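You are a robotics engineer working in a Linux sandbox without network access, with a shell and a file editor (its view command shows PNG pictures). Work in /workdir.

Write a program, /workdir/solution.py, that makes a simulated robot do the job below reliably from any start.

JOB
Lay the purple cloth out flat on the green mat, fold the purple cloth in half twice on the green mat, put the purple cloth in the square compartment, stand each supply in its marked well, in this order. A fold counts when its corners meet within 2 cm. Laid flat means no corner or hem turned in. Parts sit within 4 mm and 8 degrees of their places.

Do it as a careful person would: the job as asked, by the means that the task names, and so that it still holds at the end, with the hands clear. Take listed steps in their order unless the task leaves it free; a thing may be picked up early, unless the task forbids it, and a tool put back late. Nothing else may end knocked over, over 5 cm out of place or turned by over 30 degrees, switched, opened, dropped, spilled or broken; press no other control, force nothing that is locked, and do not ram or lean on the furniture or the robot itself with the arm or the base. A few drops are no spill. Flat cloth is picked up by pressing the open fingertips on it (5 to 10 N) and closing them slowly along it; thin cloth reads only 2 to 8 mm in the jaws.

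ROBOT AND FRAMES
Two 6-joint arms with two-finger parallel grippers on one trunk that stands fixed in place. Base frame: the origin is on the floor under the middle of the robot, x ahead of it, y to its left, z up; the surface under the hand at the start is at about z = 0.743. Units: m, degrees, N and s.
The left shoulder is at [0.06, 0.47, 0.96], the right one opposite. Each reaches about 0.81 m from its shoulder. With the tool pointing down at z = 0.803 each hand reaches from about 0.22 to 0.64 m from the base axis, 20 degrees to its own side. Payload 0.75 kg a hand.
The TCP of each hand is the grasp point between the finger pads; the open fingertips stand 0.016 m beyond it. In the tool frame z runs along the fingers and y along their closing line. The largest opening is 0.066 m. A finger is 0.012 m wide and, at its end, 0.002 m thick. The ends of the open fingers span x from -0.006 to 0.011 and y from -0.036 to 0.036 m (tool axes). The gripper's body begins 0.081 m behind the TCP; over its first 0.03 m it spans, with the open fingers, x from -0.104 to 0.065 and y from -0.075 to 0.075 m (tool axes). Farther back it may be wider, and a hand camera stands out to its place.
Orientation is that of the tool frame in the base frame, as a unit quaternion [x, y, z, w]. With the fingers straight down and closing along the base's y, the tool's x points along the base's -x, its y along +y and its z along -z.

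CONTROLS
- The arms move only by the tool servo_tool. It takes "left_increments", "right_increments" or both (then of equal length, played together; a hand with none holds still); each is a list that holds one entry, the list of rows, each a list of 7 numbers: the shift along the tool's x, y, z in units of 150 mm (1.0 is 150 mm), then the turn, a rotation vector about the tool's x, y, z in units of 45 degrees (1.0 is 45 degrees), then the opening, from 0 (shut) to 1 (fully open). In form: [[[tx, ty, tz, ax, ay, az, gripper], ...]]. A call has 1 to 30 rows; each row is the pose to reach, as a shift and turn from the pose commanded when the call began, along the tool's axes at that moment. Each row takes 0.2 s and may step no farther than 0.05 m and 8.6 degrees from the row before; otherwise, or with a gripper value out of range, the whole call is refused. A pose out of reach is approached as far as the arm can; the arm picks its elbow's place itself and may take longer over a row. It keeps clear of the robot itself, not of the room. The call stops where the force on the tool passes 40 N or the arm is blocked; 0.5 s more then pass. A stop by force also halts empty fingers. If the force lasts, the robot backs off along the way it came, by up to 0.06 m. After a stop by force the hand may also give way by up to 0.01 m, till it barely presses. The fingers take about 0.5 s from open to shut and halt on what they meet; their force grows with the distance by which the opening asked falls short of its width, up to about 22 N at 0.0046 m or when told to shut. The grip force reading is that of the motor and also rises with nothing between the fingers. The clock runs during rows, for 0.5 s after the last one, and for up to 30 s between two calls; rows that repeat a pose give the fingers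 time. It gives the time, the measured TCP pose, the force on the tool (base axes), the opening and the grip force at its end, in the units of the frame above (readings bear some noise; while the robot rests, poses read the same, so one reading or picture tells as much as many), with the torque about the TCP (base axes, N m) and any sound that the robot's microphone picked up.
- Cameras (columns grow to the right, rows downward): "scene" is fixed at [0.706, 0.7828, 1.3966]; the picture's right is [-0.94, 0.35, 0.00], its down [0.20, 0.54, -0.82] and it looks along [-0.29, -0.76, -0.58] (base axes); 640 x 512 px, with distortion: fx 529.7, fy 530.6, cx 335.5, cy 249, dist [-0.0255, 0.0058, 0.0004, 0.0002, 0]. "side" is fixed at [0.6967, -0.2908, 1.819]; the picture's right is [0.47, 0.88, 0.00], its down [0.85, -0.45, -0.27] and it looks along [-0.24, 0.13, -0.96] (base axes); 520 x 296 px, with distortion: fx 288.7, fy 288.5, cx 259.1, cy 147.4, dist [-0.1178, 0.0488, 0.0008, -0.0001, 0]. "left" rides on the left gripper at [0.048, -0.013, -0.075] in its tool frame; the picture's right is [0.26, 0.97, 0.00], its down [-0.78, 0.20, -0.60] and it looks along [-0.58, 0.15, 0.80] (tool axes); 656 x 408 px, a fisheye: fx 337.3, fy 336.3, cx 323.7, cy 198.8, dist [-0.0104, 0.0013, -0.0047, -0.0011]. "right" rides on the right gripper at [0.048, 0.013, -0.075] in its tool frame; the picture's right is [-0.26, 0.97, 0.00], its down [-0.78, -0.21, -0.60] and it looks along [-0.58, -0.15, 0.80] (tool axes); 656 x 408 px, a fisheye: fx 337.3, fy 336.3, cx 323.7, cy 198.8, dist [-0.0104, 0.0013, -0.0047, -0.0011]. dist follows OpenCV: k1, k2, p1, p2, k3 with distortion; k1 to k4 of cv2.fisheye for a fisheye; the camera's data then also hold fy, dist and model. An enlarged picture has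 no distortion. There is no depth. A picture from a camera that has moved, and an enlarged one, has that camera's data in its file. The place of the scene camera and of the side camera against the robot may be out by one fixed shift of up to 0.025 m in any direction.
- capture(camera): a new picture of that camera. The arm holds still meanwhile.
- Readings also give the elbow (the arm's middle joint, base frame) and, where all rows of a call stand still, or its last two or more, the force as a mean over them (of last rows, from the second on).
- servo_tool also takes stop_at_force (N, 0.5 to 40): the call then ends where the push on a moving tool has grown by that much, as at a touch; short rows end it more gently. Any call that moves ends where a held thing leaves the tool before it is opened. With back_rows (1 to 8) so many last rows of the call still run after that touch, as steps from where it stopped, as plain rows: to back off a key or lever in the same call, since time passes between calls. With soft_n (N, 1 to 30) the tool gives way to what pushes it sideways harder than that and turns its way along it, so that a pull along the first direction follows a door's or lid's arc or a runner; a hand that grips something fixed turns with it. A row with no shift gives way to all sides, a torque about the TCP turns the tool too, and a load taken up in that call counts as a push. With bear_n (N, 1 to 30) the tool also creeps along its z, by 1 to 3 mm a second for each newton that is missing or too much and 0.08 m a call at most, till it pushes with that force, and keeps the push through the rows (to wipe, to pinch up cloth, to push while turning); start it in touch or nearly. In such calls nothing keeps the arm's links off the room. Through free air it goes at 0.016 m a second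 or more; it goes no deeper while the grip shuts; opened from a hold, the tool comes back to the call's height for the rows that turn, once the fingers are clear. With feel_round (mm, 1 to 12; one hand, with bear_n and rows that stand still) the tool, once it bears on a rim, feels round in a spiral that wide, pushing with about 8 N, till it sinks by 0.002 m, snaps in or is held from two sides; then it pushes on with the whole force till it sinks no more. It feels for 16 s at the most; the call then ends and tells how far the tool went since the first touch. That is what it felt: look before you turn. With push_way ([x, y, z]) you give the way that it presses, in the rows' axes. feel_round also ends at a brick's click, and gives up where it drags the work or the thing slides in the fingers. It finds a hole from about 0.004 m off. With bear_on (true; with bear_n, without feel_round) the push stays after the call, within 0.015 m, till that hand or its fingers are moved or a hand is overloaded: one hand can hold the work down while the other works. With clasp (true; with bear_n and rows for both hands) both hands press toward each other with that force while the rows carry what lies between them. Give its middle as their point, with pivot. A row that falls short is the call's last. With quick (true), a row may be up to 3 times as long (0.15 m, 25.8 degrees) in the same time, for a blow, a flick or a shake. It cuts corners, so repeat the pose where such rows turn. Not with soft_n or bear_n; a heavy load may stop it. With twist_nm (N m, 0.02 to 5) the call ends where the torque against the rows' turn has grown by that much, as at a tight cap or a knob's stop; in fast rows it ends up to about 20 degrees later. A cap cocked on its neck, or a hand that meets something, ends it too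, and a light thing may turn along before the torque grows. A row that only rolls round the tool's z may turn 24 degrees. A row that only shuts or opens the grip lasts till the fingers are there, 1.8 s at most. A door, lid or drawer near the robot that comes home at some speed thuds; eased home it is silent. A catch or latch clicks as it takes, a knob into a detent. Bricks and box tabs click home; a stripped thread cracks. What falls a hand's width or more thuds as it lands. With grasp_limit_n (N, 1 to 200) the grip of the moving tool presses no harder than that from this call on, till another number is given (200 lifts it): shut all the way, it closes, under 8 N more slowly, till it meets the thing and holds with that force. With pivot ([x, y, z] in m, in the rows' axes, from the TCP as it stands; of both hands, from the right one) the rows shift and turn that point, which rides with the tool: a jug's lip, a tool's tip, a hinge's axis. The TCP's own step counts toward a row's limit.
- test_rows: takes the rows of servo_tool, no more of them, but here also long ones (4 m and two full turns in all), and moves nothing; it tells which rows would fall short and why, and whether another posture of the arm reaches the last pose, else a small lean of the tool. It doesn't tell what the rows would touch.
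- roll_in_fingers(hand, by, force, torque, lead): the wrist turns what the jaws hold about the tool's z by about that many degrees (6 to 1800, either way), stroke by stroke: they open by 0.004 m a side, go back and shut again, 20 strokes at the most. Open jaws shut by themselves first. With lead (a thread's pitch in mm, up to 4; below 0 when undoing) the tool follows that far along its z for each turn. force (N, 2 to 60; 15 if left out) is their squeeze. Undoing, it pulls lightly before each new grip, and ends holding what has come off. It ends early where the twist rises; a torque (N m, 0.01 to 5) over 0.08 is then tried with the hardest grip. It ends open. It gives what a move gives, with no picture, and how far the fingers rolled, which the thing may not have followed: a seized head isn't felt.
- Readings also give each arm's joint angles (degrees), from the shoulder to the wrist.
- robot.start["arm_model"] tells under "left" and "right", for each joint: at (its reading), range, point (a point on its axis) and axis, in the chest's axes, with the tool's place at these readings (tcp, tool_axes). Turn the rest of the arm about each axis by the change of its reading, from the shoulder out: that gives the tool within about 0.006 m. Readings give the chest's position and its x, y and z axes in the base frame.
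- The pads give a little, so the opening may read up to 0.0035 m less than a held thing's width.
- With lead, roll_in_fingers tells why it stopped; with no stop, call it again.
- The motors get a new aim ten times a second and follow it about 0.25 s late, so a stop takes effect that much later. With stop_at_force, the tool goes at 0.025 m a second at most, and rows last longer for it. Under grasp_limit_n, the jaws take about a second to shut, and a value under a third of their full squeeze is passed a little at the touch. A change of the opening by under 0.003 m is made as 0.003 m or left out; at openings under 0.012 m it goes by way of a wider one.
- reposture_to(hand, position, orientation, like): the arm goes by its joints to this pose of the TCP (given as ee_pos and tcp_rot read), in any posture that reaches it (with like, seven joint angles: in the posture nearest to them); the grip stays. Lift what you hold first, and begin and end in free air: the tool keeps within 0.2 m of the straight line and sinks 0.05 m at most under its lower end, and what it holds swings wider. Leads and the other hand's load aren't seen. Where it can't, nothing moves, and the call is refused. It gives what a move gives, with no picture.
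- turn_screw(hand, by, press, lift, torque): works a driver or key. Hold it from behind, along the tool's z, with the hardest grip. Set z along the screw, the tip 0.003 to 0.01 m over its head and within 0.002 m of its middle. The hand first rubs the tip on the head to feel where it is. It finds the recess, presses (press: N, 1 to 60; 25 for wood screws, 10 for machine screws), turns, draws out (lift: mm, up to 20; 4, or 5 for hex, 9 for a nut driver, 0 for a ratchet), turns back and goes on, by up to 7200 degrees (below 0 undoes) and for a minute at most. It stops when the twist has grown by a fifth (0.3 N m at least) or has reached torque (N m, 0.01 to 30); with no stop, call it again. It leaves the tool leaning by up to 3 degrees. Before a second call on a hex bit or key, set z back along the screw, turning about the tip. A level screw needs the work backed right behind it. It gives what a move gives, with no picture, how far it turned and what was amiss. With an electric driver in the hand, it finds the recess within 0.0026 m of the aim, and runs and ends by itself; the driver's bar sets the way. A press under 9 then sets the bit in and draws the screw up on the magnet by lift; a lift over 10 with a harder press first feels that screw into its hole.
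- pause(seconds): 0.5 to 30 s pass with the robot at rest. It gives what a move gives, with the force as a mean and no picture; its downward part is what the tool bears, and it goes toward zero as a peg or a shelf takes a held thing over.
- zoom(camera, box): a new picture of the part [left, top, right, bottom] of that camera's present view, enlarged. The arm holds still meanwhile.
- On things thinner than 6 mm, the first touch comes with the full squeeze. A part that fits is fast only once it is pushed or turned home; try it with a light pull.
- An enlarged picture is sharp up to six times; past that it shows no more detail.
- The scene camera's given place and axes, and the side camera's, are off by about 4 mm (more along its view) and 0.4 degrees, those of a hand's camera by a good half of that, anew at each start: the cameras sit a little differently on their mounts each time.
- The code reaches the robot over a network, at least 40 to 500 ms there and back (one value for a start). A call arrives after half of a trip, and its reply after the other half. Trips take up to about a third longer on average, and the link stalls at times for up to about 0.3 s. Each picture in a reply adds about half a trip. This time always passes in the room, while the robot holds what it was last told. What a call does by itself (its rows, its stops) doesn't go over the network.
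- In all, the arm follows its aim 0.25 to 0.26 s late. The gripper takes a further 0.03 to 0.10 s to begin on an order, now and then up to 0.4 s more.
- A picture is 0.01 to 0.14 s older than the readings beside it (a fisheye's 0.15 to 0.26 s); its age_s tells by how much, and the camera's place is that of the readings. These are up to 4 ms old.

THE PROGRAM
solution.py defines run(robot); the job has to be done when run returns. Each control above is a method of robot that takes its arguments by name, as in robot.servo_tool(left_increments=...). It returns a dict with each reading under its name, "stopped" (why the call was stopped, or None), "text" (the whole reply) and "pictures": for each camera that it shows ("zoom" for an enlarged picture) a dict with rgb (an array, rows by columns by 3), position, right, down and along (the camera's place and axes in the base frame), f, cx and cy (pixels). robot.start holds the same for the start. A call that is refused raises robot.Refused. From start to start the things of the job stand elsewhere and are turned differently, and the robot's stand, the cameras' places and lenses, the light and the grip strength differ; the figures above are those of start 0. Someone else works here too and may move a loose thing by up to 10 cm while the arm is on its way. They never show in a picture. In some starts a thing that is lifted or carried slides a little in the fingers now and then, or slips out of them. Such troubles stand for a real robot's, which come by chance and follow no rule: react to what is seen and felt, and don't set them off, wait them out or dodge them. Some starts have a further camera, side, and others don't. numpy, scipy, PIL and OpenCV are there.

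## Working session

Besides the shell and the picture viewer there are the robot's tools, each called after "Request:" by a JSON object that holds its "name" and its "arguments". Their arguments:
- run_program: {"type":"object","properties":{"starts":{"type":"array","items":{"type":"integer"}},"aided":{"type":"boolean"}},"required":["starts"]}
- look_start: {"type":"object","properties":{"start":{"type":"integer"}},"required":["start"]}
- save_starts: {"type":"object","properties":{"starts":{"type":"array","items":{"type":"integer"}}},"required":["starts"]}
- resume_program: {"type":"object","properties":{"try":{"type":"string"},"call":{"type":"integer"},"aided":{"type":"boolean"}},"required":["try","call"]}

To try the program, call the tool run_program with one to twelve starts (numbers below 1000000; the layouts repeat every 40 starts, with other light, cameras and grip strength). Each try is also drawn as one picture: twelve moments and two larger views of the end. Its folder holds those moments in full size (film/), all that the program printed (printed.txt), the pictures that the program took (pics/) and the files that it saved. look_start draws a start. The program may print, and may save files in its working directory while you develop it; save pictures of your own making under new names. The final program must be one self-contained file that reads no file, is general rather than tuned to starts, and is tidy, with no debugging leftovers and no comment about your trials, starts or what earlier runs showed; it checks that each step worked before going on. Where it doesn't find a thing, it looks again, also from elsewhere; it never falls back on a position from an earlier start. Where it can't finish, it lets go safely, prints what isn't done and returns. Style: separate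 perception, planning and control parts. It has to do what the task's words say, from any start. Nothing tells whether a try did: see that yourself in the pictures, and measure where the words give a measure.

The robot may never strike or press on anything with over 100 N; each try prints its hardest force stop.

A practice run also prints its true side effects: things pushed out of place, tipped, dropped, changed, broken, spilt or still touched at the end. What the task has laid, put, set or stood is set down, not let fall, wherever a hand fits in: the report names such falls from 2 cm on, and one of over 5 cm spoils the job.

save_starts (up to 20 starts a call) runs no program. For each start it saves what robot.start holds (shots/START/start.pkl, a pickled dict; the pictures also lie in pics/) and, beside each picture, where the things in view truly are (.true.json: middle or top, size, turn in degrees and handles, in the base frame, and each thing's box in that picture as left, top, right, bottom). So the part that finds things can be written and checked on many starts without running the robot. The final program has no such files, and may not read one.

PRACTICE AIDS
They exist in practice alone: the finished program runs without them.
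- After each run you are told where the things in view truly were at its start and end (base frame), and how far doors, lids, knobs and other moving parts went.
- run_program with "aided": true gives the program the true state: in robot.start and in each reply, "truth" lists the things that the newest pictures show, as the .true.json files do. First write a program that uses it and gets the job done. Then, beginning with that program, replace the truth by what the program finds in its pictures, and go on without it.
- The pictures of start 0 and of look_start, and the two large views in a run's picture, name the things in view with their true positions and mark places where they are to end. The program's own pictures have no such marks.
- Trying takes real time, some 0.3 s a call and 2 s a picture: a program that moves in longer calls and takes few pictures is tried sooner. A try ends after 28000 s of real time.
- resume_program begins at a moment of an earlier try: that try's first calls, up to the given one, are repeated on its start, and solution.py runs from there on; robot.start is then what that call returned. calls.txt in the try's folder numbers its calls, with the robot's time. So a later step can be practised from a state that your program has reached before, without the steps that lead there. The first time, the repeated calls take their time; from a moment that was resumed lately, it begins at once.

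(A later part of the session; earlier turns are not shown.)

```bash
cd /workdir/dev; cat src/60_rig.py src/70_calibrate.py src/75_cloth_moves.py
```

```text
# ======================================================================================
# Control: motion and cameras
# ======================================================================================

ROW_SHIFT = 0.049
ROW_TURN = math.radians(8.4)
JOINT_FRICTION = np.radians([0.15, 0.9, 0.5, 0.25, 0.3, 0.3])
JOINT_STIFFNESS = np.array([150.0, 500.0, 420.0, 40.0, 80.0, 40.0])
USUAL_POSTURE = [0.0, 0.0, 0.0, 90.0, 0.0, 80.0, 0.0]


class Rig:
    """Moves the fingertips to true poses in the table frame and takes corrected pictures.

    The table frame is the base frame, turned about the mat's middle to lie square with the mat.
    """

    def __init__(self, robot):
        self.robot = robot
        self.state = robot.start
        self.fixed = [c for c in ("scene", "side") if c in robot.start["pictures"]]
        self.gain = {}
        self.camera_fix = {c: np.eye(4) for c in self.fixed}
        self.opening = {h: float(np.clip(self.state[h + "_opening"], 0, FULL_OPENING)) for h in HANDS}
        self.droop = {h: np.zeros(6) for h in HANDS}
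        self.adrift = set()
        self.set_frame(np.eye(4))
        self.command = {h: self.base_reading(h) for h in HANDS}

    def set_frame(self, frame):
        self.frame = frame
        start = self.robot.start
        chest = frame @ pose(start["chest position"], np.array(start["chest axes"]).T)
        self.arms = {h: Arm(start["arm_model"][h], chest) for h in HANDS}

    # ---- readings

    def base_reading(self, hand):
        return pose(self.state[hand + "_ee_pos"], Rotation.from_quat(self.state[hand + "_tcp_rot"]).as_matrix())

    def reading(self, hand):
        return self.frame @ self.base_reading(hand)

    def tips(self, hand):
        return self.arms[hand].tips_at(self.reading(hand))

    def place(self, hand):
        return self.tips(hand)[:3, 3]

    def gap(self, hand):
        return self.state[hand + "_opening"]

    def force(self, hand):
        return self.frame[:3, :3] @ self.state.get(hand + "_mean force", self.state[hand + "_force"])

    # ---- motion

    def pause(self, seconds=0.5):
        self.state = self.robot.pause(seconds=seconds)

    def commands_for(self, hand, path, rest):
        """Base-frame commands that lead the joints by their friction and droop along a fingertip path."""
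        arm, before, commands = self.arms[hand], self.reading(hand), []
        for tips in path:
            aim = arm.reading_for(tips)
            jacobian = arm.jacobian(aim)
            travel = np.linalg.lstsq(jacobian, twist_between(before, aim), rcond=0.01)[0]
            lead = JOINT_FRICTION * np.tanh(travel / JOINT_FRICTION * 2)
            commands.append(nudge(jacobian @ (lead + self.droop[hand]), aim[:3, 3]) @ aim)
            before = aim
        if rest:
            commands += [commands[-1], nudge(arm.jacobian(before) @ self.droop[hand], before[:3, 3]) @ before]
        return [np.linalg.inv(self.frame) @ c for c in commands]

    def send(self, commands, openings, **options):
        """Play base-frame commands, split so that every row and call is within the limits."""
        hands = list(commands)
        stretch = 3 if options.get("quick") else 1
        rows, before = [], self.command
        for k in range(len(commands[hands[0]])):
            moves = {h: twist_between(before[h], commands[h][k]) for h in hands}
            parts = int(max(max(length(m[:3]) / ROW_SHIFT, length(m[3:]) / ROW_TURN)
                            for m in moves.values()) / stretch) + 1
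            rows += [{h: (nudge(moves[h] * part / parts, before[h][:3, 3]) @ before[h],
                          openings[h][min(k, len(openings[h]) - 1)]) for h in hands}
                     for part in range(1, parts + 1)]
            before = {h: commands[h][k] for h in hands}
        for first in range(0, len(rows), 30):
            increments = {}
            for h in hands:
                origin, listed = np.linalg.inv(self.command[h]), []
                for row in rows[first:first + 30]:
                    self.command[h], self.opening[h] = row[h]
                    step = origin @ self.command[h]
                    listed.append([*(step[:3, 3] / 0.15), *(np.degrees(turn_vector(step[:3, :3])) / 45),
                                   np.clip(self.opening[h] / FULL_OPENING, 0, 1)])
                increments[h + "_increments"] = [np.array(listed).tolist()]
            self.state = self.robot.servo_tool(**increments, **options)
            if self.state["stopped"] or "out of reach" in self.state["text"]:
                self.command.update({h: self.base_reading(h) for h in hands})
                self.adrift.update(hands)
                return False
        return True

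    def reposture(self, hand, tips):
        """Go by the joints to a pose in free air; after that the commanded pose is known exactly."""
        command = self.commands_for(hand, [tips], True)[-1]
        try:
            self.state = self.robot.reposture_to(hand=hand, position=command[:3, 3].tolist(), like=USUAL_POSTURE,
                                                 orientation=Rotation.from_matrix(command[:3, :3]).as_quat().tolist())
        except self.robot.Refused:
            return
        self.command[hand] = self.base_reading(hand) if self.state["stopped"] else command
        self.adrift.discard(hand)

    def follow(self, paths, opening=None, rest=False, **options):
        """Play fingertip paths of equal length, one pose a row; False if the robot stopped short.

        `opening` is a width, or one width a row. With `rest` the arms end without drift.
        """
        commands = {h: self.commands_for(h, path, rest) for h, path in paths.items()}
        openings = {h: np.atleast_1d(self.opening[h] if opening is None else opening) for h in paths}
        return self.send(commands, openings, **options)

    def route(self, stops, pace=0.045):
        """Paths through each hand's list of poses, the hands passing their n-th poses together."""
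        paths = {h: [self.tips(h)] for h in stops}
        for leg in zip(*stops.values()):
            moves = [twist_between(paths[h][-1], t) for h, t in zip(stops, leg)]
            count = int(max(max(length(m[:3]) / pace, length(m[3:]) / (0.92 * ROW_TURN)) for m in moves)) + 1
            for h, t in zip(stops, leg):
                paths[h] += self.arms[h].sweep(paths[h][-1], t, count)
        return {h: path[1:] for h, path in paths.items()}

    def go(self, stops, opening=None, pace=0.045, rest=False, **options):
        """Move through free air; coming to rest also teaches how far the joints droop."""
        done = self.follow(self.route(stops, pace), opening, rest, **options)
        if done and rest:
            for h, poses in stops.items():
                self.droop[h] += 0.7 * np.clip(self.joint_error(h, poses[-1]), -0.04, 0.04)
        return done

    def joint_error(self, hand, tips):
        aim = self.arms[hand].reading_for(tips)
        return np.linalg.lstsq(self.arms[hand].jacobian(aim), twist_between(self.reading(hand), aim), rcond=0.01)[0]

    def settle(self, goals, tolerance, tries=3):
        """Correct the hands' poses until their fingertips are within the tolerance."""
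        for _ in range(tries):
            if all(length(self.place(h) - t[:3, 3]) < tolerance for h, t in goals.items()):
                break
            self.go({h: [t] for h, t in goals.items()}, rest=True)

    def push_along(self, shifts, opening=None, **options):
        """Play shifts from the present commands, one a row, as for pressing or gripping where the arms stand."""
        commands = {h: [shifted(self.command[h], s @ self.frame[:3, :3]) for s in rows] for h, rows in shifts.items()}
        openings = {h: np.atleast_1d(self.opening[h] if opening is None else opening) for h in shifts}
        return self.send(commands, openings, **options)

    def push(self, shifts, opening=None, rows=1, **options):
        return self.push_along({h: [shift] * rows for h, shift in shifts.items()}, opening, **options)

    def give(self, hand, force):
        """The shift of the command that makes the soft joints exert this force at the fingertips."""
        lever = self.arms[hand].jacobian(self.reading(hand))[:3]
        return lever @ (lever.T @ force / JOINT_STIFFNESS)

    def grip(self, hands, opening, **options):
        return self.push({h: np.zeros(3) for h in hands}, opening, np.size(opening), **options)

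    # ---- pictures

    def develop(self, camera, picture):
        view = View(picture, self.frame)
        fix = self.camera_fix[camera] if camera in self.fixed else self.arms[camera].correction(self.reading(camera))
        view.pose = fix @ view.nominal
        if self.gain.get(camera) is None:
            self.gain[camera] = colour_gain(view)
        if self.gain[camera] is not None:
            view.rgb = view.rgb * self.gain[camera]
        return view

    def first_view(self, camera):
        return self.develop(camera, self.robot.start["pictures"][camera])

    def look(self, camera):
        return self.develop(camera, self.robot.capture(camera=camera)["pictures"][camera])

    def look_at(self, camera, points):
        """A fixed camera's picture, enlarged to the part that holds the points."""
        whole = self.first_view(camera)
        pixels = whole.project(points)
        low = np.clip(pixels.min(0), 0, whole.size - 40)
        high = np.clip(pixels.max(0), low + 40, whole.size)
        box = [int(v) for v in (*low, *high)]
        return self.develop(camera, self.robot.zoom(camera=camera, box=box)["pictures"]["zoom"])
# ======================================================================================
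# Control: calibration on the mat
# ======================================================================================

# Fingertip poses for sighting the mat: ahead of its middle, outward, up, yaw toward the inside, tilt.
SIGHTING_POSES = ((-0.10, 0.17, 0.20, 25, 0), (-0.10, 0.15, 0.09, 10, 0), (0.06, 0.17, 0.09, 85, 0),
                  (0.02, 0.13, 0.06, 50, 30), (-0.09, 0.17, 0.07, 75, 10))


def parking_pose(rig, hand):
    arm = rig.arms[hand]
    return pose(at_height(arm.shoulder + 0.30 * heading(8 * SIDE[hand]), MAT_Z + 0.26), tool_axes())


def park(rig, hands=HANDS):
    """Raise the hands and swing them out of the fixed cameras' view of the mat."""
    stops = {}
    for h in hands:
        raised = at_height(rig.place(h), max(rig.place(h)[2], MAT_Z + 0.13))
        yaw, lean = yaw_and_lean(rig.tips(h)[:3, :3])
        stops[h] = [rig.arms[h].reaching(raised, yaw, length(lean)), parking_pose(rig, h)]
    rig.go(stops)
    for h in rig.adrift.intersection(hands):
        rig.reposture(h, parking_pose(rig, h))


def locate_mat(rig):
    """Fix the table frame on the mat and correct the fixed cameras; gives the mat's middle."""
    for camera in rig.fixed * 2:
        found = find_mat(rig.look(camera))
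        if found:
            break
    else:
        raise Setback("the green mat was not found")
    mat, yaw = found
    rig.set_frame(nudge(np.array([0, 0, 0, 0, 0, -math.radians(yaw)]), mat))
    for camera in rig.fixed:
        view = rig.look_at(camera, at_height(box_corners(mat, MAT_HALF + 0.03), MAT_Z))
        sighting = sight_on_mat(view, mat, view.eye, twist_prior(0.03, 1.0))
        if sighting:
            rig.camera_fix[camera] = nudge(sighting[0], view.eye)
    return mat


def refine_arm(arm, view, reading, mat, use_grid=True):
    """Let the mat in a hand's picture refine that arm's model; False if the mat was not made out."""
    view.pose = arm.correction(reading) @ view.nominal
    sighting = sight_on_mat(view, mat, reading[:3, 3], arm.certainty(reading), use_grid)
    if sighting:
        arm.learn(reading, *sighting)
        view.pose = arm.correction(reading) @ view.nominal
    return bool(sighting)


def calibrate_arms(rig, mat):
    """Sight the mat's border from several postures, then its grid, then the hand's own fingers."""
    shots = {h: [] for h in HANDS}
    for count, (ahead, outward, up, yaw, tilt) in enumerate(SIGHTING_POSES * 2):
        if count >= len(SIGHTING_POSES) and min(map(len, shots.values())) >= 4:
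            break
        rig.go({h: [rig.arms[h].reaching(mat + [ahead, outward * SIDE[h], up], -yaw * SIDE[h], tilt)] for h in HANDS},
               opening=(0.06, 0.04)[count % 2], rest=True)
        for h in HANDS:
            view = rig.look(h)
            if refine_arm(rig.arms[h], view, rig.reading(h), mat, use_grid=False):
                shots[h].append((view, rig.reading(h), rig.gap(h)))
    for h, arm in rig.arms.items():
        if sum(refine_arm(arm, view, reading, mat) for view, reading, _ in shots[h]) < 2:
            raise Setback(f"the {h} hand's camera could not make out the mat")
        for view, reading, _ in shots[h]:  #D
            view.pose = arm.correction(reading) @ view.nominal  #D
            q = sight_on_mat(view, mat, reading[:3, 3], arm.certainty(reading))  #D
            if q is None or length(q[0][:3]) > 0.0006: say("CAL", h, q and q[0] * [1000, 1000, 1000, 57, 57, 57])  #D
        for view, _, _ in shots[h]:
            view.pose = view.nominal
        arm.tip = pose(TIP - camera_seat(shots[h]))
        say("seat", h, (TIP - arm.tip[:3, 3]) * 1000, "droop", np.degrees(rig.droop[h]).round(2))  #D
# ======================================================================================
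# Control: handling the cloth
# ======================================================================================

EMPTY_GAP = 0.0007
PRESS_FORCE = 9.0
GATHERED_GAP = 0.010
TAUT_FORCE = 3.5


def survey(rig, mat):
    """The cloth's silhouette on the mat, with the hands parked."""
    region = at_height(box_corners(mat, MAT_HALF + 0.04), MAT_Z)
    return Silhouette([rig.look_at(camera, region) for camera in rig.fixed], mat)


def holding(rig, hands):
    return all(rig.gap(h) > EMPTY_GAP for h in hands)


def travel(rig, holds, **options):
    """Pass through a list of holds in free air."""
    holds = [reachable(rig.arms, hold) for hold in holds]
    return rig.go({h: [hold[h] for hold in holds] for h in holds[0]}, **options)


def touch(rig, hold, force):
    """From just above the poses, press the fingertips on the table."""
    if not rig.follow({h: [shifted(t, UP * 0.004), shifted(t, rig.give(h, -UP * force / 2))] for h, t in hold.items()}):
        return False
    say("touch", err(rig, hold), [rig.force(h).round(1) for h in hold])  #D
    for _ in range(2):
        excess = {h: rig.force(h) - UP * force for h in hold}
        shifts = {h: rig.give(h, 0.6 * np.clip(f, -7, 7)) for h, f in excess.items() if length(f / [4, 4, 2]) > 1}
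        if shifts and not rig.push(shifts):
            return False
    say("  force", err(rig, hold), [rig.force(h).round(1) for h in hold], "level", [round(float(rig.tips(h)[2, 1]) * 57.3, 1) for h in hold])  #D
    return True


def press(rig, hold, opening, force=PRESS_FORCE):
    """Come down on the poses from above and press the fingertips on the table."""
    hover = moved(hold, UP * 0.014)
    if not travel(rig, [moved(hold, UP * 0.08), hover], opening=opening, rest=True):
        return False
    rig.settle(reachable(rig.arms, hover), 0.002, 2)
    return touch(rig, hold, force)


def shut_on_cloth(rig, hands, inward=None):
    """Gather the cloth with the pressing fingertips, then ease them as they shut and lift them a little.

    With an `inward` way, the finger on that side stays where it is and the other one sweeps up to it.
    """
    opening = max(rig.opening[h] for h in hands)
    widths = np.linspace(opening, GATHERED_GAP, 7)[1:]
    way = np.zeros(3) if inward is None else inward
    rig.push_along({h: [way * (opening - w) / 2 + rig.give(h, 2 * way) + UP * 0.0005 * (k % 2)
                        for k, w in enumerate(widths)] for h in hands}, widths)
    say("  gathered", [(mm(rig.place(h)), rig.force(h).round(1), rig.gap(h)) for h in hands])  #D
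    rig.push_along({h: [way * 0.003 + rig.give(h, UP * PRESS_FORCE * ease - 2 * way * ease) + UP * z for ease, z in
                        ((0.4, 0), (0.6, 0), (0.7, 0), (1, 0), (1, 0.004), (1, 0.012), (1, 0.026))] for h in hands},
                   [GATHERED_GAP, 0.0])


def pinch(rig, hold, opening=PINCH_OPENING, inward=None):
    """Pinch up the cloth at the poses; True if each hand has some."""
    if not press(rig, hold, opening):
        return False
    shut_on_cloth(rig, hold, inward)
    say("pinched", [(rig.gap(h), round(yaw_and_lean(t[:3, :3])[0]), round(length(yaw_and_lean(t[:3, :3])[1]))) for h, t in hold.items()])  #D
    return holding(rig, hold)


def put_back(rig, hold):
    """Give up a hold where it was taken."""
    if max(rig.opening[h] for h in hold) < 0.001:
        travel(rig, [moved(hold, UP * 0.008)])
        rig.grip(hold, 0.03)
    park(rig, hold)


def tension(rig):
    line = unit(rig.base_reading("left")[:3, 3] - rig.base_reading("right")[:3, 3])
    return line @ np.subtract(rig.state["right_force"], rig.state["left_force"]) / 2


def stretch(rig, hold, widest):
    """Draw the hands apart until the cloth between them is just taut; gives the width gained."""
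    extra = 0.0
    while tension(rig) < TAUT_FORCE and length(line_of(hold)) + extra < widest and holding(rig, hold):
        extra += 0.016
        travel(rig, [widened(hold, extra)])
    say("  taut", round(length(line_of(hold)) + extra, 3), round(tension(rig), 1), [rig.gap(h) for h in hold])  #D
    return extra - np.clip(0.002 * (tension(rig) - 1.5), 0.0, 0.02)


def trail(rig, hand, mat):
    """Let the cloth hang from one hand, then draw it along the mat so that its lowest corner trails."""
    arm, side = rig.arms[hand], SIDE[hand]
    near, far = max(mat[0] - 0.17, 0.27), min(mat[0] + 0.19, 0.65)
    places = [at_height(rig.place(hand), max(rig.place(hand)[2] - MAT_Z, 0.10)), at_height(mat, 0.44),
              [near, mat[1] - 0.19 * side, 0.46], [near + 0.05, mat[1] + 0.02 * side, 0.30],
              [far - 0.02, mat[1] + 0.18 * side, 0.035], [far, mat[1] + 0.19 * side, 0.008]]
    poses = [arm.reaching(np.add(place, UP * MAT_Z)) for place in places]
    rig.go({hand: poses})
    wipe_off(rig, {hand: poses[-1]}, {hand: heading(30 * side)})
    park(rig, [hand])


def wipe_off(rig, hold, outward, opening=0.03):
    """Open the jaws while moving on just above the table, so that the cloth in them is laid outward."""
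    holds = [reachable(rig.arms, {h: shifted(t, outward[h] * d) for h, t in hold.items()})
             for d in (0.004, 0.01, 0.018, 0.028, 0.04)]
    rig.follow({h: [step[h] for step in holds] for h in hold}, np.array([0.0, 0.4, 0.6, 0.8, 1.0]) * opening)


def hang_out(rig, hold, away, mat, least_width, widest):
    """Let the cloth hang taut between the hands and draw it down on the mat, toward +x or -x; gives the end hold."""
    drop = CLOTH_SIDE - 0.03
    last = work_centre(mat) + [-CLOTH_SIDE / 2 + 0.028, 0.0, 0.008]
    if away > 0:
        last[0] = min(mat[0] + 0.20, 0.64)
    run = abs(np.clip(last[0] - away * (drop + 0.11), *HANG_RANGE) - last[0])
    way = heading(90 - 90 * away)
    start, first = middle_of(hold) + UP * 0.08, last - way * run + UP * (drop + 0.04)
    extra = max(least_width - length(line_of(hold)), 0.0)
    rise = [widened(squared_up(rig.arms, hold, start + share * (first - start), share), share * extra)
            for share in (0.5, 1.0)]
    travel(rig, [moved(hold, UP * 0.08)] + rise)
    end = moved(widened(rise[-1], stretch(rig, rise[-1], widest)), last - first)
    travel(rig, draping(end, way, drop, run))
    end = reachable(rig.arms, end)
    say("laid", err(rig, end), away, round(tension(rig), 1), [rig.gap(h) for h in hold])  #D
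    return end


def spread(rig, hold, body, mat):
    """Spread the cloth from two pinches, the same side up."""
    away = 1.0 if (body - middle_of(hold)[:2]) @ across(line_of(hold)[:2]) > 0 else -1.0
    end = hang_out(rig, hold, away, mat, 0.22, 0.40)
    wipe_off(rig, end, {h: unit([away, 0.4 * SIDE[h], 0.0]) for h in HANDS})
    park(rig)


def fetch_heap(rig, mat, bite):
    centre = mat + [0.08, 0.35, 0.0]
    shape = Silhouette([rig.look_at(camera, at_height(box_corners(centre, 0.22), MAT_Z)) for camera in rig.fixed], centre, z=MAT_Z)
    tips = shape.tips()
    spot = shape.outline[max(tips, key=lambda k: length(shape.outline[k] - shape.centre) - shape.angles(0.02)[k] / 2000 - 0.3 * (shape.outline[k, 1] - shape.centre[1]))]
    hold = moved(single_hold(rig.arms, shape, spot, bite, ["left"]), UP * (TABLE_Z - MAT_Z))
    draw(shape, hold, "heap")  #D
    if pinch(rig, hold):
        rig.go({"left": [rig.arms["left"].reaching(at_height(shape.centre + [0.02, -0.05], MAT_Z + 0.42))]})
        trail(rig, "left", mat)
        return True
    put_back(rig, hold)


def open_up(rig, mat):
    last_move, last_area, misses = "trail", 0.0, 0
    for count in range(12):
        shape = survey(rig, mat)
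        report("%d after %s: area %.2f" % (count, last_move, shape.area / CLOTH_SIDE ** 2))  #D
        if shape.area > 0.8 * CLOTH_SIDE ** 2:
            draw(shape, {}, "flat")  #D
            return shape
        stuck = last_move == "hem" and shape.area < min(last_area * 1.1, 0.65 * CLOTH_SIDE ** 2)
        last_area, bite = shape.area, 0.008 + 0.002 * (misses % 4)
        pairs = [("hem", spots) for odds, spots in likely_hems(shape) if odds > -0.3 and not stuck]
        near, far = farthest_pair(shape)
        if last_move != "skew" and length(shape.outline[near] - shape.outline[far]) > 1.08 * CLOTH_SIDE:
            pairs += [("skew", [shape.along(far), shape.along(near, d)]) for d in (0.07, -0.07)]
        pairs += [("hem", spots) for odds, spots in likely_hems(shape)[:1] if odds > -1.0 and last_move == "skew"]
        holds = itertools.chain(((move, double_hold(rig.arms, shape, spots, bite)) for move, spots in pairs),
                                (("trail", single_hold(rig.arms, shape, shape.outline[k], bite)) for k in (near, far)))
        move, hold = next(((m, h) for m, h in holds if h), (None, None))
        draw(shape, hold, move)  #D
        if not pinch(rig, hold):
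            put_back(rig, hold)
            misses += 1
            last_move = "miss"
            continue
        last_move, misses = move, 0
        if move == "trail":
            trail(rig, *hold, mat)
        else:
            spread(rig, hold, shape.centre, mat)
```

```bash
cd /workdir/dev; cat harness.py common.py common2.py e8.py; cat build.sh res.sh
```

```text
# ---------------- development harness (not part of the final program)
import os, pickle, time, traceback
np.set_printoptions(suppress=True, precision=4, linewidth=200)
_T0 = time.time()
def say(*a):
    with open("log.txt", "a") as f: print("[#%d %.0fs r%.0f]" % (SPY.n, SPY.time, time.time() - _T0), *a, file=f)
class Spy:
    def __init__(self, robot):
        self.robot = robot; self.start = dict(robot.start); self.Refused = robot.Refused; self.n = 0; self.time = 0; self.truth = {}; self.entries = []; self.mat = None
        self.note("start", {}, robot.start)
    def note(self, name, kw, r):
        for t in r.get("truth", []): self.truth[t["name"]] = t
        self.time = r.get("time", self.time)
        self.entries.append((self.n, name, kw, {k: v for k, v in r.items() if k != "pictures"}))
    def __getattr__(self, name):
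        def call(**kw):
            r = getattr(self.robot, name)(**kw); self.n += 1; self.note(name, kw, r)
            extra = [l for l in r["text"].split("\n") if l and not l.startswith(("time", "left_", "right_", "chest", "stops so", "taken")) and "joints allow" not in l and " times;" not in l]
            if extra: say("REPLY", name, extra)
            return r
        return call
_develop = Rig.develop
def _keep(self, camera, picture):
    view = _develop(self, camera, picture)
    if not any(picture is p for p in self.robot.start["pictures"].values()):
        os.makedirs("v", exist_ok=True); view.tag = "%03d_%s" % (SPY.n, camera)
        pickle.dump(dict(picture=picture, pose=view.pose, gain=self.gain[camera], truth=dict(SPY.truth), frame=self.frame, mat=getattr(SPY, "mat", None), tips={h: self.tips(h) for h in HANDS}, gap={h: self.gap(h) for h in HANDS}), open("v/%s.pkl" % view.tag, "wb"))
    return view
Rig.develop = _keep
def start_number():
    import re; return int(re.findall(r"start(\d+)", os.getcwd())[-1])
def checkpoint(rig, name, **extra):
    d = {k: v for k, v in rig.__dict__.items() if k not in ("robot", "arms", "state")}
    pickle.dump(dict(rig=d, arms={h: a.__dict__ for h, a in rig.arms.items()}, state={k: v for k, v in rig.state.items() if k != "pictures"}, start=SPY.start, n=SPY.n, mat=SPY.mat, truth=SPY.truth, extra=extra), open("ck_%s.pkl" % name, "wb"))
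    say("CHECKPOINT", name)
def restore(path):
    c = pickle.load(open(path, "rb")); SPY.start = c["start"]; SPY.n = c["n"]; SPY.mat = c["mat"]; SPY.truth = {**c["truth"], **SPY.truth}
    rig = Rig(SPY); rig.__dict__.update(c["rig"]); rig.state = c["state"]
    for h in HANDS: rig.arms[h].__dict__.update(c["arms"][h])
    return rig, c["mat"], c["extra"]
def true(points):
    return np.array(points) - np.array(SPY.truth["green mat"]["top"]) + SPY.mat
def true_corners():
    return true(SPY.truth["purple cloth"]["own_corners"])
def report(tag):
    if "purple cloth" in SPY.truth: say(tag, "open", SPY.truth["purple cloth"]["lies_open"], "corners(mm, mat)", ((true_corners() - SPY.mat) * 1000).round().astype(int).tolist())
_main = globals().get("run")
def run(robot):
    global SPY
    SPY = Spy(robot)
    try: (globals().get("experiment") or _main)(SPY)
    except Exception: say(traceback.format_exc()); print(traceback.format_exc().strip().split("\n")[-1][:200])
    finally: say("END"); pickle.dump(SPY.entries, open("log.pkl", "wb"))
def err(rig, goals):
    return {h[0]: ((rig.place(h) - t[:3, 3]) * 1000).round(1).tolist() for h, t in goals.items()}
_sil = Silhouette.__init__
def _sil_keep(self, views, *a, **k):
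    _sil(self, views, *a, **k); self.views = views
Silhouette.__init__ = _sil_keep
def draw(shape, hold, name, marks=()):
    g = Grid(shape.grid.xy.mean((0, 1)), min(0.25, shape.grid.xy.shape[0] * shape.grid.step / 2), 0.001); v = max(shape.views, key=lambda v: -v.pose[2, 2])
    im = np.ascontiguousarray(np.clip(v.from_above(v.rgb, at_height(g.xy, MAT_Z + 0.002)) * 1.2, 0, 255).astype(np.uint8)[..., ::-1])
    P = lambda p: tuple(int(round(x)) for x in g.cell(p))
    if shape.found:
        for p in shape.outline[::2]: cv2.circle(im, P(p), 0, (255, 255, 255))
    for h, t in hold.items(): cv2.line(im, P(t[:3, 3] - t[:3, 1] * 0.016), P(t[:3, 3] + t[:3, 1] * 0.016), (0, 255, 255) if h == "left" else (255, 255, 0), 3)
    for p in marks: cv2.drawMarker(im, P(p), (0, 255, 0), 0, 8)
    if "purple cloth" in SPY.truth:
        for k, c in enumerate(true_corners()): cv2.circle(im, P(c), 4, (0, 0, 255) if k % 2 else (0, 160, 255), 2)
    cv2.imwrite("d_%03d_%s.png" % (SPY.n, name), im)
def snapshot(rig, mat, name):
    report(name)
    v = rig.look_at("scene", np.vstack([at_height(box_corners(mat, 0.2), MAT_Z), [rig.place(h) for h in HANDS]]))
    cv2.imwrite("d_%03d_%s.png" % (SPY.n, name), np.clip(v.rgb[..., ::-1] * 1.2, 0, 255).astype(np.uint8))
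def resume():
    import glob
    for f in sorted(glob.glob("/workdir/runs/*/ck_*.pkl"), reverse=True):
        c = pickle.load(open(f, "rb"))
        if abs(c["state"]["time"] - SPY.start["time"]) < 0.11 and length(np.array(c["state"]["left_ee_pos"]) - SPY.start["left_ee_pos"]) < 0.003:
            say("RESUME", f); return restore(f)
    raise Exception("no checkpoint for %s in %s %s" % (SPY.start["time"], os.getcwd(), len(glob.glob("/workdir/runs/*/ck_*.pkl"))))
def keep(view, name):
    cv2.imwrite("d_%03d_%s.png" % (SPY.n, name), np.clip(view.rgb[..., ::-1] * 1.3, 0, 255).astype(np.uint8))
def closeup(rig, p, name, half=0.05, camera="scene"):
    keep(rig.look_at(camera, np.asarray(p) + np.array(list(itertools.product((-half, half), repeat=3)))), name)
def mm(v): return (np.asarray(v) * 1000).round().astype(int).tolist()
def corner_frame(cs, h, near=True):
    k = int((cs[:, 1] * SIDE[h] + (-1 if near else 1) * cs[:, 0]).argmax())
    a, b = (unit(at_height(cs[j % 4] - cs[k], 0)) for j in (k + 1, k - 1))
    if abs(a[0]) < abs(b[0]): a, b = b, a
    return k, at_height(cs[k], MAT_Z), a, b
KINDS = {"xout": ("x", 0.028), "x": ("x", 0.050), "dout": ("d", 0.039), "diag": ("d", 0.058), "yout": ("y", 0.028), "y": ("y", 0.050), "xs": ("x", 0.017), "ds": ("d", 0.027), "ys": ("y", 0.017)}
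def corner_hold(rig, cs, kind, near=True):
    hold, out = {}, {}; axis, bite = KINDS[kind]
    for h in HANDS:
        k, c, ex, ey = corner_frame(cs, h, near); w = {"x": ex, "y": ey, "d": unit(ex + ey)}[axis]
        hold[h] = closing_along(rig.arms[h], c + w * (bite - PINCH_OPENING / 2) + 0.014 * {"x": ey, "y": ex, "d": 0}[axis], w); out[h] = -w
    return (hold, out) if all(t is not None for t in hold.values()) else (None, None)
def picture(rig, mat, name, centre=None):
    centre = mat if centre is None else centre
    shape = Silhouette([rig.look_at("side", at_height(box_corners(centre, MAT_HALF + 0.04), MAT_Z))], centre); draw(shape, {}, name); report(name); return shape
def slide(rig, hold, shift, force=4.0):
    if press(rig, hold, 0.0, force):
        rig.send({h: [shifted(rig.command[h], shift[h] * s) for s in np.linspace(0, 1, 7)[1:]] for h in hold}, {h: [0.0] for h in hold})
        say("slid", [rig.state[h + "_force"] for h in hold])
    park(rig, hold)
def spread_of(cs): return mm(length(cs[:, None, :2] - cs[:, :2]).max())
def hang_fold(rig, hold, end, way, opening, run=0.23, name=""):
    if not pinch(rig, hold, opening):
        say("RES pinchfail", name); put_back(rig, hold); return False
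    drop = CLOTH_SIDE / 2 - opening / 2
    if len(hold) == 2: hold = widened(hold, 0.003)
    legs = draping(end, way, drop, run)
    travel(rig, [moved(hold, UP * 0.05), moved(hold, UP * (drop + 0.025)), legs[0]], pace=0.03); snapshot(rig, SPY.mat, name + "_hang")
    travel(rig, legs[1:], pace=0.025); say("laid", err(rig, end), [rig.gap(h) for h in hold])
    wipe_off(rig, reachable(rig.arms, end), {h: way for h in hold}, 0.022); park(rig, hold); return True
def leaning(point, yaw, lean):
    return pose(point, tool_axes(yaw, length(lean[:2]), bearing(lean)))
def near_edge(q):
    k = int(np.argmin([(q[k] + q[(k + 1) % 4])[0] for k in range(4)])); return k, (k + 1) % 4
def hem_hold(rig, shape, ends, insets, bite, opening, tilts=(0, 0)):
    """ends: left hand's corner, right hand's corner"""
    e = unit(ends[1] - ends[0]); w = across(e); w = w * np.sign(w @ (shape.centre - ends[0])); hold = {}
    for h, c, inset, tilt in zip(HANDS, ends, insets, tilts):
        hold[h] = closing_along(rig.arms[h], at_height(shape.entry(c + SIDE[h] * inset * e, w) + w * (bite - opening / 2), MAT_Z), w, tilt)
    return hold if all(t is not None for t in hold.values()) and room_between(rig.arms, hold) > 0.012 else None
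def let_go(rig, hold, way, opening=0.014, ahead=0.035, rise=0.008):
    steps = [reachable(rig.arms, moved(hold, way * ahead * a + UP * rise * b)) for a, b in ((0, 0), (0.05, 0), (0.25, 0.1), (0.6, 0.4), (1, 1))]
    rig.follow({h: [s[h] for s in steps] for h in hold}, [opening] * 4 + [opening + 0.012])
def rel(name, ks=None):
    cs = true_corners(); say("   ", name, mm(cs[0] - SPY.mat), mm(cs[1:] - cs[0]))
def sides(q): return mm(length(q - np.roll(q, -1, 0)))
def open_up2(rig, mat, inset, kind):
    last_move, last_area, misses = "trail", 0.0, 0
    for count in range(10):
        shape = survey(rig, mat)
        report("%d after %s: area %.2f" % (count, last_move, shape.area / CLOTH_SIDE ** 2))
        if shape.area > 0.78 * CLOTH_SIDE ** 2:
            draw(shape, {}, "flat"); say("RES open", kind, count); return shape
        stuck = last_move == "hem" and shape.area < min(last_area * 1.1, 0.65 * CLOTH_SIDE ** 2)
        last_area, bite = shape.area, 0.008 + 0.002 * (misses % 4)
        pairs = [("hem", spots) for odds, spots in likely_hems(shape) if odds > -0.3 and not stuck]
        near, far = farthest_pair(shape)
        if last_move != "skew" and length(shape.outline[near] - shape.outline[far]) > 1.06 * CLOTH_SIDE:
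            pairs += [("skew", [shape.along(far, -np.sign(d) * inset), shape.along(near, d)]) for d in (0.07, -0.07)]
        pairs += [("hem", spots) for odds, spots in likely_hems(shape)[:1] if odds > -1.0 and last_move == "skew"]
        def inward(spots):
            ks = [int(length(shape.outline - s).argmin()) for s in spots]
            return [min((shape.along(k, d) for d in (inset, -inset)), key=lambda p: length(p - o)) for k, o in zip(ks, spots[::-1])]
        pairs = [(m, inward(s) if m == "hem" else s) for m, s in pairs]
        holds = itertools.chain(((move, (pleat_hold if kind == 'Y' else double_hold)(rig.arms, shape, spots, bite)) for move, spots in pairs),
                                (("trail", single_hold(rig.arms, shape, shape.along(k, inset), bite)) for k in (near, far)))
        move, hold = next(((m, h) for m, h in holds if h), (None, None))
        draw(shape, hold, move)
        if not pinch(rig, hold, 0.036 if kind == 'Y' and len(hold) == 2 else PINCH_OPENING):
            put_back(rig, hold); misses += 1; last_move = "miss"; continue
        last_move, misses = move, 0
        if move == "trail": trail(rig, *hold, mat)
        else: spread(rig, hold, shape.centre, mat)
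def fetch2(rig, mat, bite, inset):
    centre = mat + [0.08, 0.35, 0.0]
    shape = Silhouette([rig.look_at(camera, at_height(box_corners(centre, 0.22), MAT_Z)) for camera in rig.fixed], centre, z=MAT_Z)
    k = max(shape.tips(), key=lambda k: length(shape.outline[k] - shape.centre) - shape.angles(0.02)[k] / 2000 - 0.3 * (shape.outline[k, 1] - shape.centre[1]))
    spot = shape.outline[k] + inset * unit(shape.along(k, 0.04) + shape.along(k, -0.04) - 2 * shape.outline[k])
    hold = moved(single_hold(rig.arms, shape, spot, bite, ["left"]), UP * (TABLE_Z - MAT_Z)); draw(shape, hold, "heap")
    if pinch(rig, hold):
        rig.go({"left": [rig.arms["left"].reaching(at_height(shape.centre + [0.02, -0.05], MAT_Z + 0.42))]}); trail(rig, "left", mat); return True
    put_back(rig, hold)
def chew(rig, hold):
    for _ in range(2):
        thick = [h for h in hold if rig.gap(h) > 0.0055]
        if thick:
            for h in thick: rig.grip([h], [rig.gap(h) + 0.003, 0.0, 0.0])
            say("RES chew", [rig.gap(h) for h in hold])
def pat(rig, hold, force=4.0):
    press(rig, hold, 0.0, force); travel(rig, [moved(hold, UP * 0.04)])
def fold1(rig, mat, shape, n, cycle):
    q = shape.quadrangle(); hold = {}; opening = 0.04
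    for h in HANDS:
        k, c, ex, ey = corner_frame(q, h); hold[h] = closing_along(rig.arms[h], (c + corner_frame(q, h, False)[1]) / 2 + 0.015 * ey, ex)
    if not pinch(rig, hold, opening): say("RES pinchfail F1"); put_back(rig, hold); return None
    hold = widened(hold, 0.002); w = length(line_of(hold)); d, way = heading(65), heading(-25); drop = CLOTH_SIDE / 2 - opening / 2
    centre = np.array([max(0.46, mat[0] - 0.05), mat[1] + 0.03, MAT_Z]); last = centre + way * (CLOTH_SIDE / 4 - opening / 2) + UP * 0.008
    end = {h: leaning(last + SIDE[h] * d * w / 2, -25 - 90 * SIDE[h], -way * 20 * (h == "right")) for h in HANDS}
    legs = draping(end, way, drop, 0.19)
    travel(rig, [moved(hold, UP * 0.05), moved(hold, UP * (drop + 0.025)), legs[0]], pace=0.025); rig.pause(1.0); rel("F1 hang")
    travel(rig, legs[1:], pace=0.022); rel("F1 laid"); say("laid", err(rig, end))
    let_go(rig, end, way, ahead=0.03, rise=0.012); rel("F1 free"); park(rig)
    shape = picture(rig, mat, "F1"); cs = true_corners(); cs = cs[(cs @ d).argsort()]; B = np.array([way, d, UP]); q = shape.quadrangle()
    say("RES fold1", mm(B @ (cs[0] - cs[1])), mm(B @ (cs[2] - cs[3])), "z", mm(cs[:, 2] - MAT_Z), "sides", sides(q), "cf", mm(shape.faults()[0]))
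    return shape
def strip_corners(shape):
    """near end left, near end right, far end right, far end left"""
    q = shape.quadrangle(); k = int(((q - shape.centre) @ heading(-160)[:2]).argmax()); return np.roll(q, -k, 0)
def pleat_hold(arms, shape, spots, bite):
    spots = sorted(spots, key=lambda spot: -spot[1]); options = []
    for h, spot in zip(HANDS, spots):
        k = int(length(shape.outline - spot).argmin()); options.append(pinch_options(arms[h], shape, spot, bearing(shape.along(k, 0.016) - shape.along(k, -0.016)), bite + 0.002))
    for pair in sorted(itertools.product(*options), key=lambda pair: pair[0][0] + pair[1][0]):
        hold = {h: tips for h, (_, tips) in zip(HANDS, pair)}
        if room_between(arms, hold) > HAND_ROOM + 0.01: return hold
def judge(rig, mat, tag):
    shape = picture(rig, mat, tag); q = shape.quadrangle(); a, b = near_edge(q); cf, ef = (np.roll(f, -a) for f in shape.faults()); q = np.roll(q, -a, 0)
    cs = true_corners(); order = [int(length(cs[:, :2] - c).argmin()) for c in q]; shape.q, shape.cf, shape.ef = q, cf, ef
    say("RES", tag, "cf", mm(cf), "ef", mm(ef), "z", mm(cs[order, 2] - MAT_Z), "sides", sides(q), "true", sides(cs[order, :2]), SPY.truth["purple cloth"]["lies_open"]); return shape
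def side_hold(rig, shape, a):
    q = shape.q; hold = {}
    for h, (n, f) in zip(HANDS, ((0, 3), (1, 2))):
        e = unit(q[f] - q[n]); w = -SIDE[h] * across(e); hold[h] = closing_along(rig.arms[h], at_height(shape.entry(q[n] + a * e, w) + 0.013 * w, MAT_Z), e)
    return hold if all(t is not None for t in hold.values()) and room_between(rig.arms, hold) > 0.02 else None
def flap_spread(rig, hold, mat, a, opening, back):
    drop, flap, way = CLOTH_SIDE - a - opening / 2, a - opening / 2, heading(180); centre = work_centre(mat)
    first = np.array([min(centre[0] + 0.29, 0.75), centre[1], MAT_Z + drop + 0.04]); start = middle_of(hold) + UP * 0.08
    rise = [squared_up(rig.arms, hold, start + share * (first - start), share) for share in (0.5, 1.0)]
    travel(rig, [moved(hold, UP * 0.08)] + rise)
    top = widened(rise[-1], stretch(rig, rise[-1], CLOTH_SIDE - 0.015)); xt = first[0] - drop - 0.06
    at = lambda x, z: moved(top, np.array([x, first[1], MAT_Z + z]) - first)
    travel(rig, [at(first[0] - 0.02, drop), at(first[0] - 0.09, 0.82 * drop), at(xt + 0.03, flap + 0.025), at(xt, flap + 0.015), at(xt, flap), at(xt + back * 0.4, flap * 0.7), at(xt + back * 0.8, flap * 0.35), at(xt + back, 0.006)])
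    say("laid", round(tension(rig), 1), [rig.gap(h) for h in hold]); rig.grip(hold, [0.03] * 2)
    for h in HANDS: keep(rig.look(h), "G")
    park(rig)
def drag_near(rig, mat, shape):
    q = shape.q; target = box_corners(work_centre(mat), CLOTH_SIDE / 2 - 0.02); hold, shift = {}, {}; ps = {}
    for h, (n, f, o) in zip(HANDS, ((0, 3, 1), (1, 2, 0))):
        ex, ey = unit(q[f] - q[n]), unit(q[o] - q[n]); ps[h] = at_height(shape.entry(q[n] + 0.024 * ey, ex) + 0.014 * ex, MAT_Z); hold[h] = level_pose(rig.arms[h], ps[h], -10 * SIDE[h])
        if hold[h] is None: return
    w = min(length(ps["left"] - ps["right"]) + 0.006, CLOTH_SIDE - 0.03); c = work_centre(mat)
    slide(rig, hold, {h: np.array([c[0] - CLOTH_SIDE / 2 + 0.012, c[1] + SIDE[h] * w / 2, MAT_Z]) - ps[h] for h in HANDS}, 5.0)
def smooth_corner(rig, shape, k):
    q = shape.q; h = "left" if k in (0, 3) else "right"; c = at_height(q[k], MAT_Z); w = unit(at_height(shape.centre - q[k], 0)); arm = rig.arms[h]
    P = lambda s, z: arm.reaching(c + w * s + UP * z, arm.azimuth(c) + wrap(bearing(w) + 90 - arm.azimuth(c), 180.0))
    rig.go({h: [P(0.05, 0.08), P(0.05, 0.005)]}, opening=0.0, rest=True); rig.settle({h: P(0.05, 0.005)}, 0.001, 1)
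    for s in (0.022, 0.009):
        rig.go({h: [P(s, 0.005)]}, pace=0.008); touch(rig, {h: P(s, 0)}, 4.0); rig.go({h: [P(s, 0.005)]})
    park(rig, [h])
def flatten(rig, mat, shape, n, cycle, kind):
    shape = judge(rig, mat, "opened")
    for attempt in range(4):
        a, back = ((0.055, 0.03), (0.07, 0.045))[(n // 2 + cycle + attempt) % 2]; hold = side_hold(rig, shape, a)
        if hold is None or length(line_of(hold)) < CLOTH_SIDE - 0.026 - 0.008:
            q = shape.q; ends = q[[0, 1]] if max(shape.cf[:2]) + max(0, 0.33 - length(q[0] - q[1])) < max(shape.cf[2:]) + max(0, 0.33 - length(q[2] - q[3])) + 0.01 else q[[3, 2]]
            spots = [shape.outline[length(shape.outline - (c + 0.03 * unit(o - c))).argmin()] for c, o in zip(ends, ends[::-1])]
            hold = (pleat_hold if kind == "Y" else double_hold)(rig.arms, shape, spots, 0.008)
            if hold is None: return None
            draw(shape, hold, "plan")
            if pinch(rig, hold, 0.036 if kind == "Y" else PINCH_OPENING): spread(rig, hold, shape.centre, mat)
            else: put_back(rig, hold)
            shape = judge(rig, mat, "hem" + kind); continue
        draw(shape, hold, "plan")
        if not pinch(rig, hold, 0.034): say("RES pinchfail flap"); put_back(rig, hold); shape = judge(rig, mat, "miss"); continue
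        flap_spread(rig, hold, mat, a, 0.034, back); shape = judge(rig, mat, "flap%d" % (a * 1000))
        drag_near(rig, mat, shape); shape = judge(rig, mat, "drag")
        if shape.area < 0.7 * CLOTH_SIDE ** 2: return None
        if min(sides(shape.q)) > 322:
            bad = np.flatnonzero(shape.cf > 0.0065)
            for k in bad: smooth_corner(rig, shape, k)
            if len(bad): shape = judge(rig, mat, "smooth")
            if shape.cf.max() < 0.011: return shape
    return shape if shape.cf.max() < 0.02 and min(sides(shape.q)) > 318 else None
def fold2_carry(rig, mat, shape, inset, roll, bite):
    q = strip_corners(shape); d = at_height(unit(q[3] + q[2] - q[0] - q[1]), 0); e = np.cross(d, UP); opening = bite + 0.008; name = "%d_%d_%d" % (inset * 1000, roll, bite * 1000); tilt = 30
    hold = hem_hold(rig, shape, q[:2], (inset, 0.016), bite, opening, (34, 0))
    if hold is None: say("RES no room"); return None
    hold["left"] = pose(hold["left"][:3, 3], turn(e * math.radians(roll)) @ hold["left"][:3, :3])
    cs = true_corners(); held = (cs @ d).argsort()[:2]; lying = (cs @ d).argsort()[2:]; held = held[cs[held, 2].argsort()]; before = cs[lying].mean(0); B = np.array([e, d, UP])
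    def state(tag):
        cs = true_corners(); m = at_height(cs[lying].mean(0), MAT_Z); say("RES   ", tag, "lying", mm((cs[lying] - m) @ B.T), "held", mm((cs[held] - m) @ B.T), "moved", mm(B @ (m - before))[:2], "spread", spread_of(cs))
    draw(shape, hold, "F2plan"); say("RES carry", name, mm((cs[held] - hold["left"][:3, 3] - d * opening / 2) @ B.T))
    ok = pinch(rig, hold, opening, d); say("RES    pinched", [rig.gap(h) for h in HANDS], mm((true_corners()[held] - rig.place("left")) @ B.T), "tip", mm(B @ (rig.place("left") - hold["left"][:3, 3] - d * opening / 2)))
    if not ok: say("RES pinchfail F2"); put_back(rig, hold); return None
    hold = moved(hold, d * opening / 2); yaw = bearing(e)
    def posed(points, t): return {"left": leaning(points["left"], yaw, e * 32 - d * t), "right": leaning(points["right"], yaw, d * 0.0)}
    p0 = {h: t[:3, 3] for h, t in hold.items()}
    top = {h: p + d * 0.015 + UP * 0.115 for h, p in p0.items()}
    travel(rig, [moved(hold, UP * 0.05), posed(top, 0), posed({h: p + d * 0.05 - UP * 0.015 for h, p in top.items()}, 0)], pace=0.025); state("lifted"); keep(rig.look("left"), "C_up_" + name)
    before = true_corners()[lying].mean(0); w = length(line_of(hold))
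    def goal():
        p = at_height(true_corners()[lying].mean(0), MAT_Z) + e * (inset - 0.008) - d * (bite - 0.008); return {"left": p, "right": p + e * w}
    g = goal(); travel(rig, [posed({h: p - d * 0.045 + UP * 0.06 for h, p in g.items()}, tilt), posed({h: p - d * 0.012 + UP * 0.028 for h, p in g.items()}, tilt)], pace=0.02, rest=True); state("near")
    keep(rig.look("left"), "C_near_" + name)
    end = reachable(rig.arms, posed({h: p + UP * 0.011 for h, p in goal().items()}, tilt))
    travel(rig, [end], pace=0.01, rest=True); state("laid")
    rig.grip(["right"], [0.034] * 2); travel(rig, [{"right": shifted(end["right"], UP * 0.04)}]); state("right")
    let_go(rig, {"left": end["left"]}, d, opening=0.016, ahead=0.035, rise=0.008); state("free")
    park(rig); closeup(rig, true_corners().mean(0), "C_close_" + name, 0.06); return picture(rig, mat, "F2_c" + name)
def experiment(robot):
    rig = Rig(robot); park(rig); mat = SPY.mat = locate_mat(rig); calibrate_arms(rig, mat); park(rig); n = start_number(); kind = "XY"[n % 2]
    fetch2(rig, mat, 0.008, 0.035) or fetch2(rig, mat, 0.011, 0.035)
    for cycle in range(4):
        if time.time() - _T0 > 1300: break
        shape = open_up2(rig, mat, 0.03, kind); shape = shape and flatten(rig, mat, shape, n, cycle, kind); shape = shape and fold1(rig, mat, shape, n, cycle)
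        if shape is None: continue
        checkpoint(rig, "fold1_%d" % cycle); v = n // 2 + cycle
        for again in range(2):
            done = fold2_carry(rig, mat, shape, 0.018, (0, 3)[v % 2], (0.024, 0.024, 0.03)[v % 3] + 0.004 * again)
            if done: break
            shape = picture(rig, mat, "miss")
        shape = done or shape
        if time.time() - _T0 > 1300: break
        q = strip_corners(shape); hold = single_hold(rig.arms, shape, q[3] + 0.05 * unit(q[0] - q[3]), 0.012, ["left"]); draw(shape, hold, "undo")
        if pinch(rig, hold): trail(rig, "left", mat)
        else: put_back(rig, hold)
#!/bin/bash
# build.sh [experiment.py] : development build with harness;  build.sh final : plain program
cd /workdir/dev
python3 - "$@" <<'P'
import sys,glob
s="\n\n\n".join(open(f).read().strip("\n") for f in sorted(glob.glob('src/*.py')))+"\n"
open('lib.py','w').write(s+"\ndef say(*a): print(*a)\ndef report(*a): pass\n")
if sys.argv[1:]==['final']:
    s="".join(l for l in s.splitlines(True) if not l.rstrip().endswith('#D'))
else:
    s+=open('harness.py').read()+"".join(open(f).read() for f in sys.argv[1:])
compile(s,'solution.py','exec'); open('../solution.py','w').write(s)
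P
#!/bin/bash
# res.sh RUN REGEX [width]
for d in $(ls -d /workdir/runs/$1_start* | sort -V); do grep -E "$2" $d/log.txt | sed -E "s/^\[#([0-9]+) [^]]*\] (RES )?/${d##*start}:\1 /; s/, /,/g; s/ +/ /g"; done | cut -c1-${3:-170}
```

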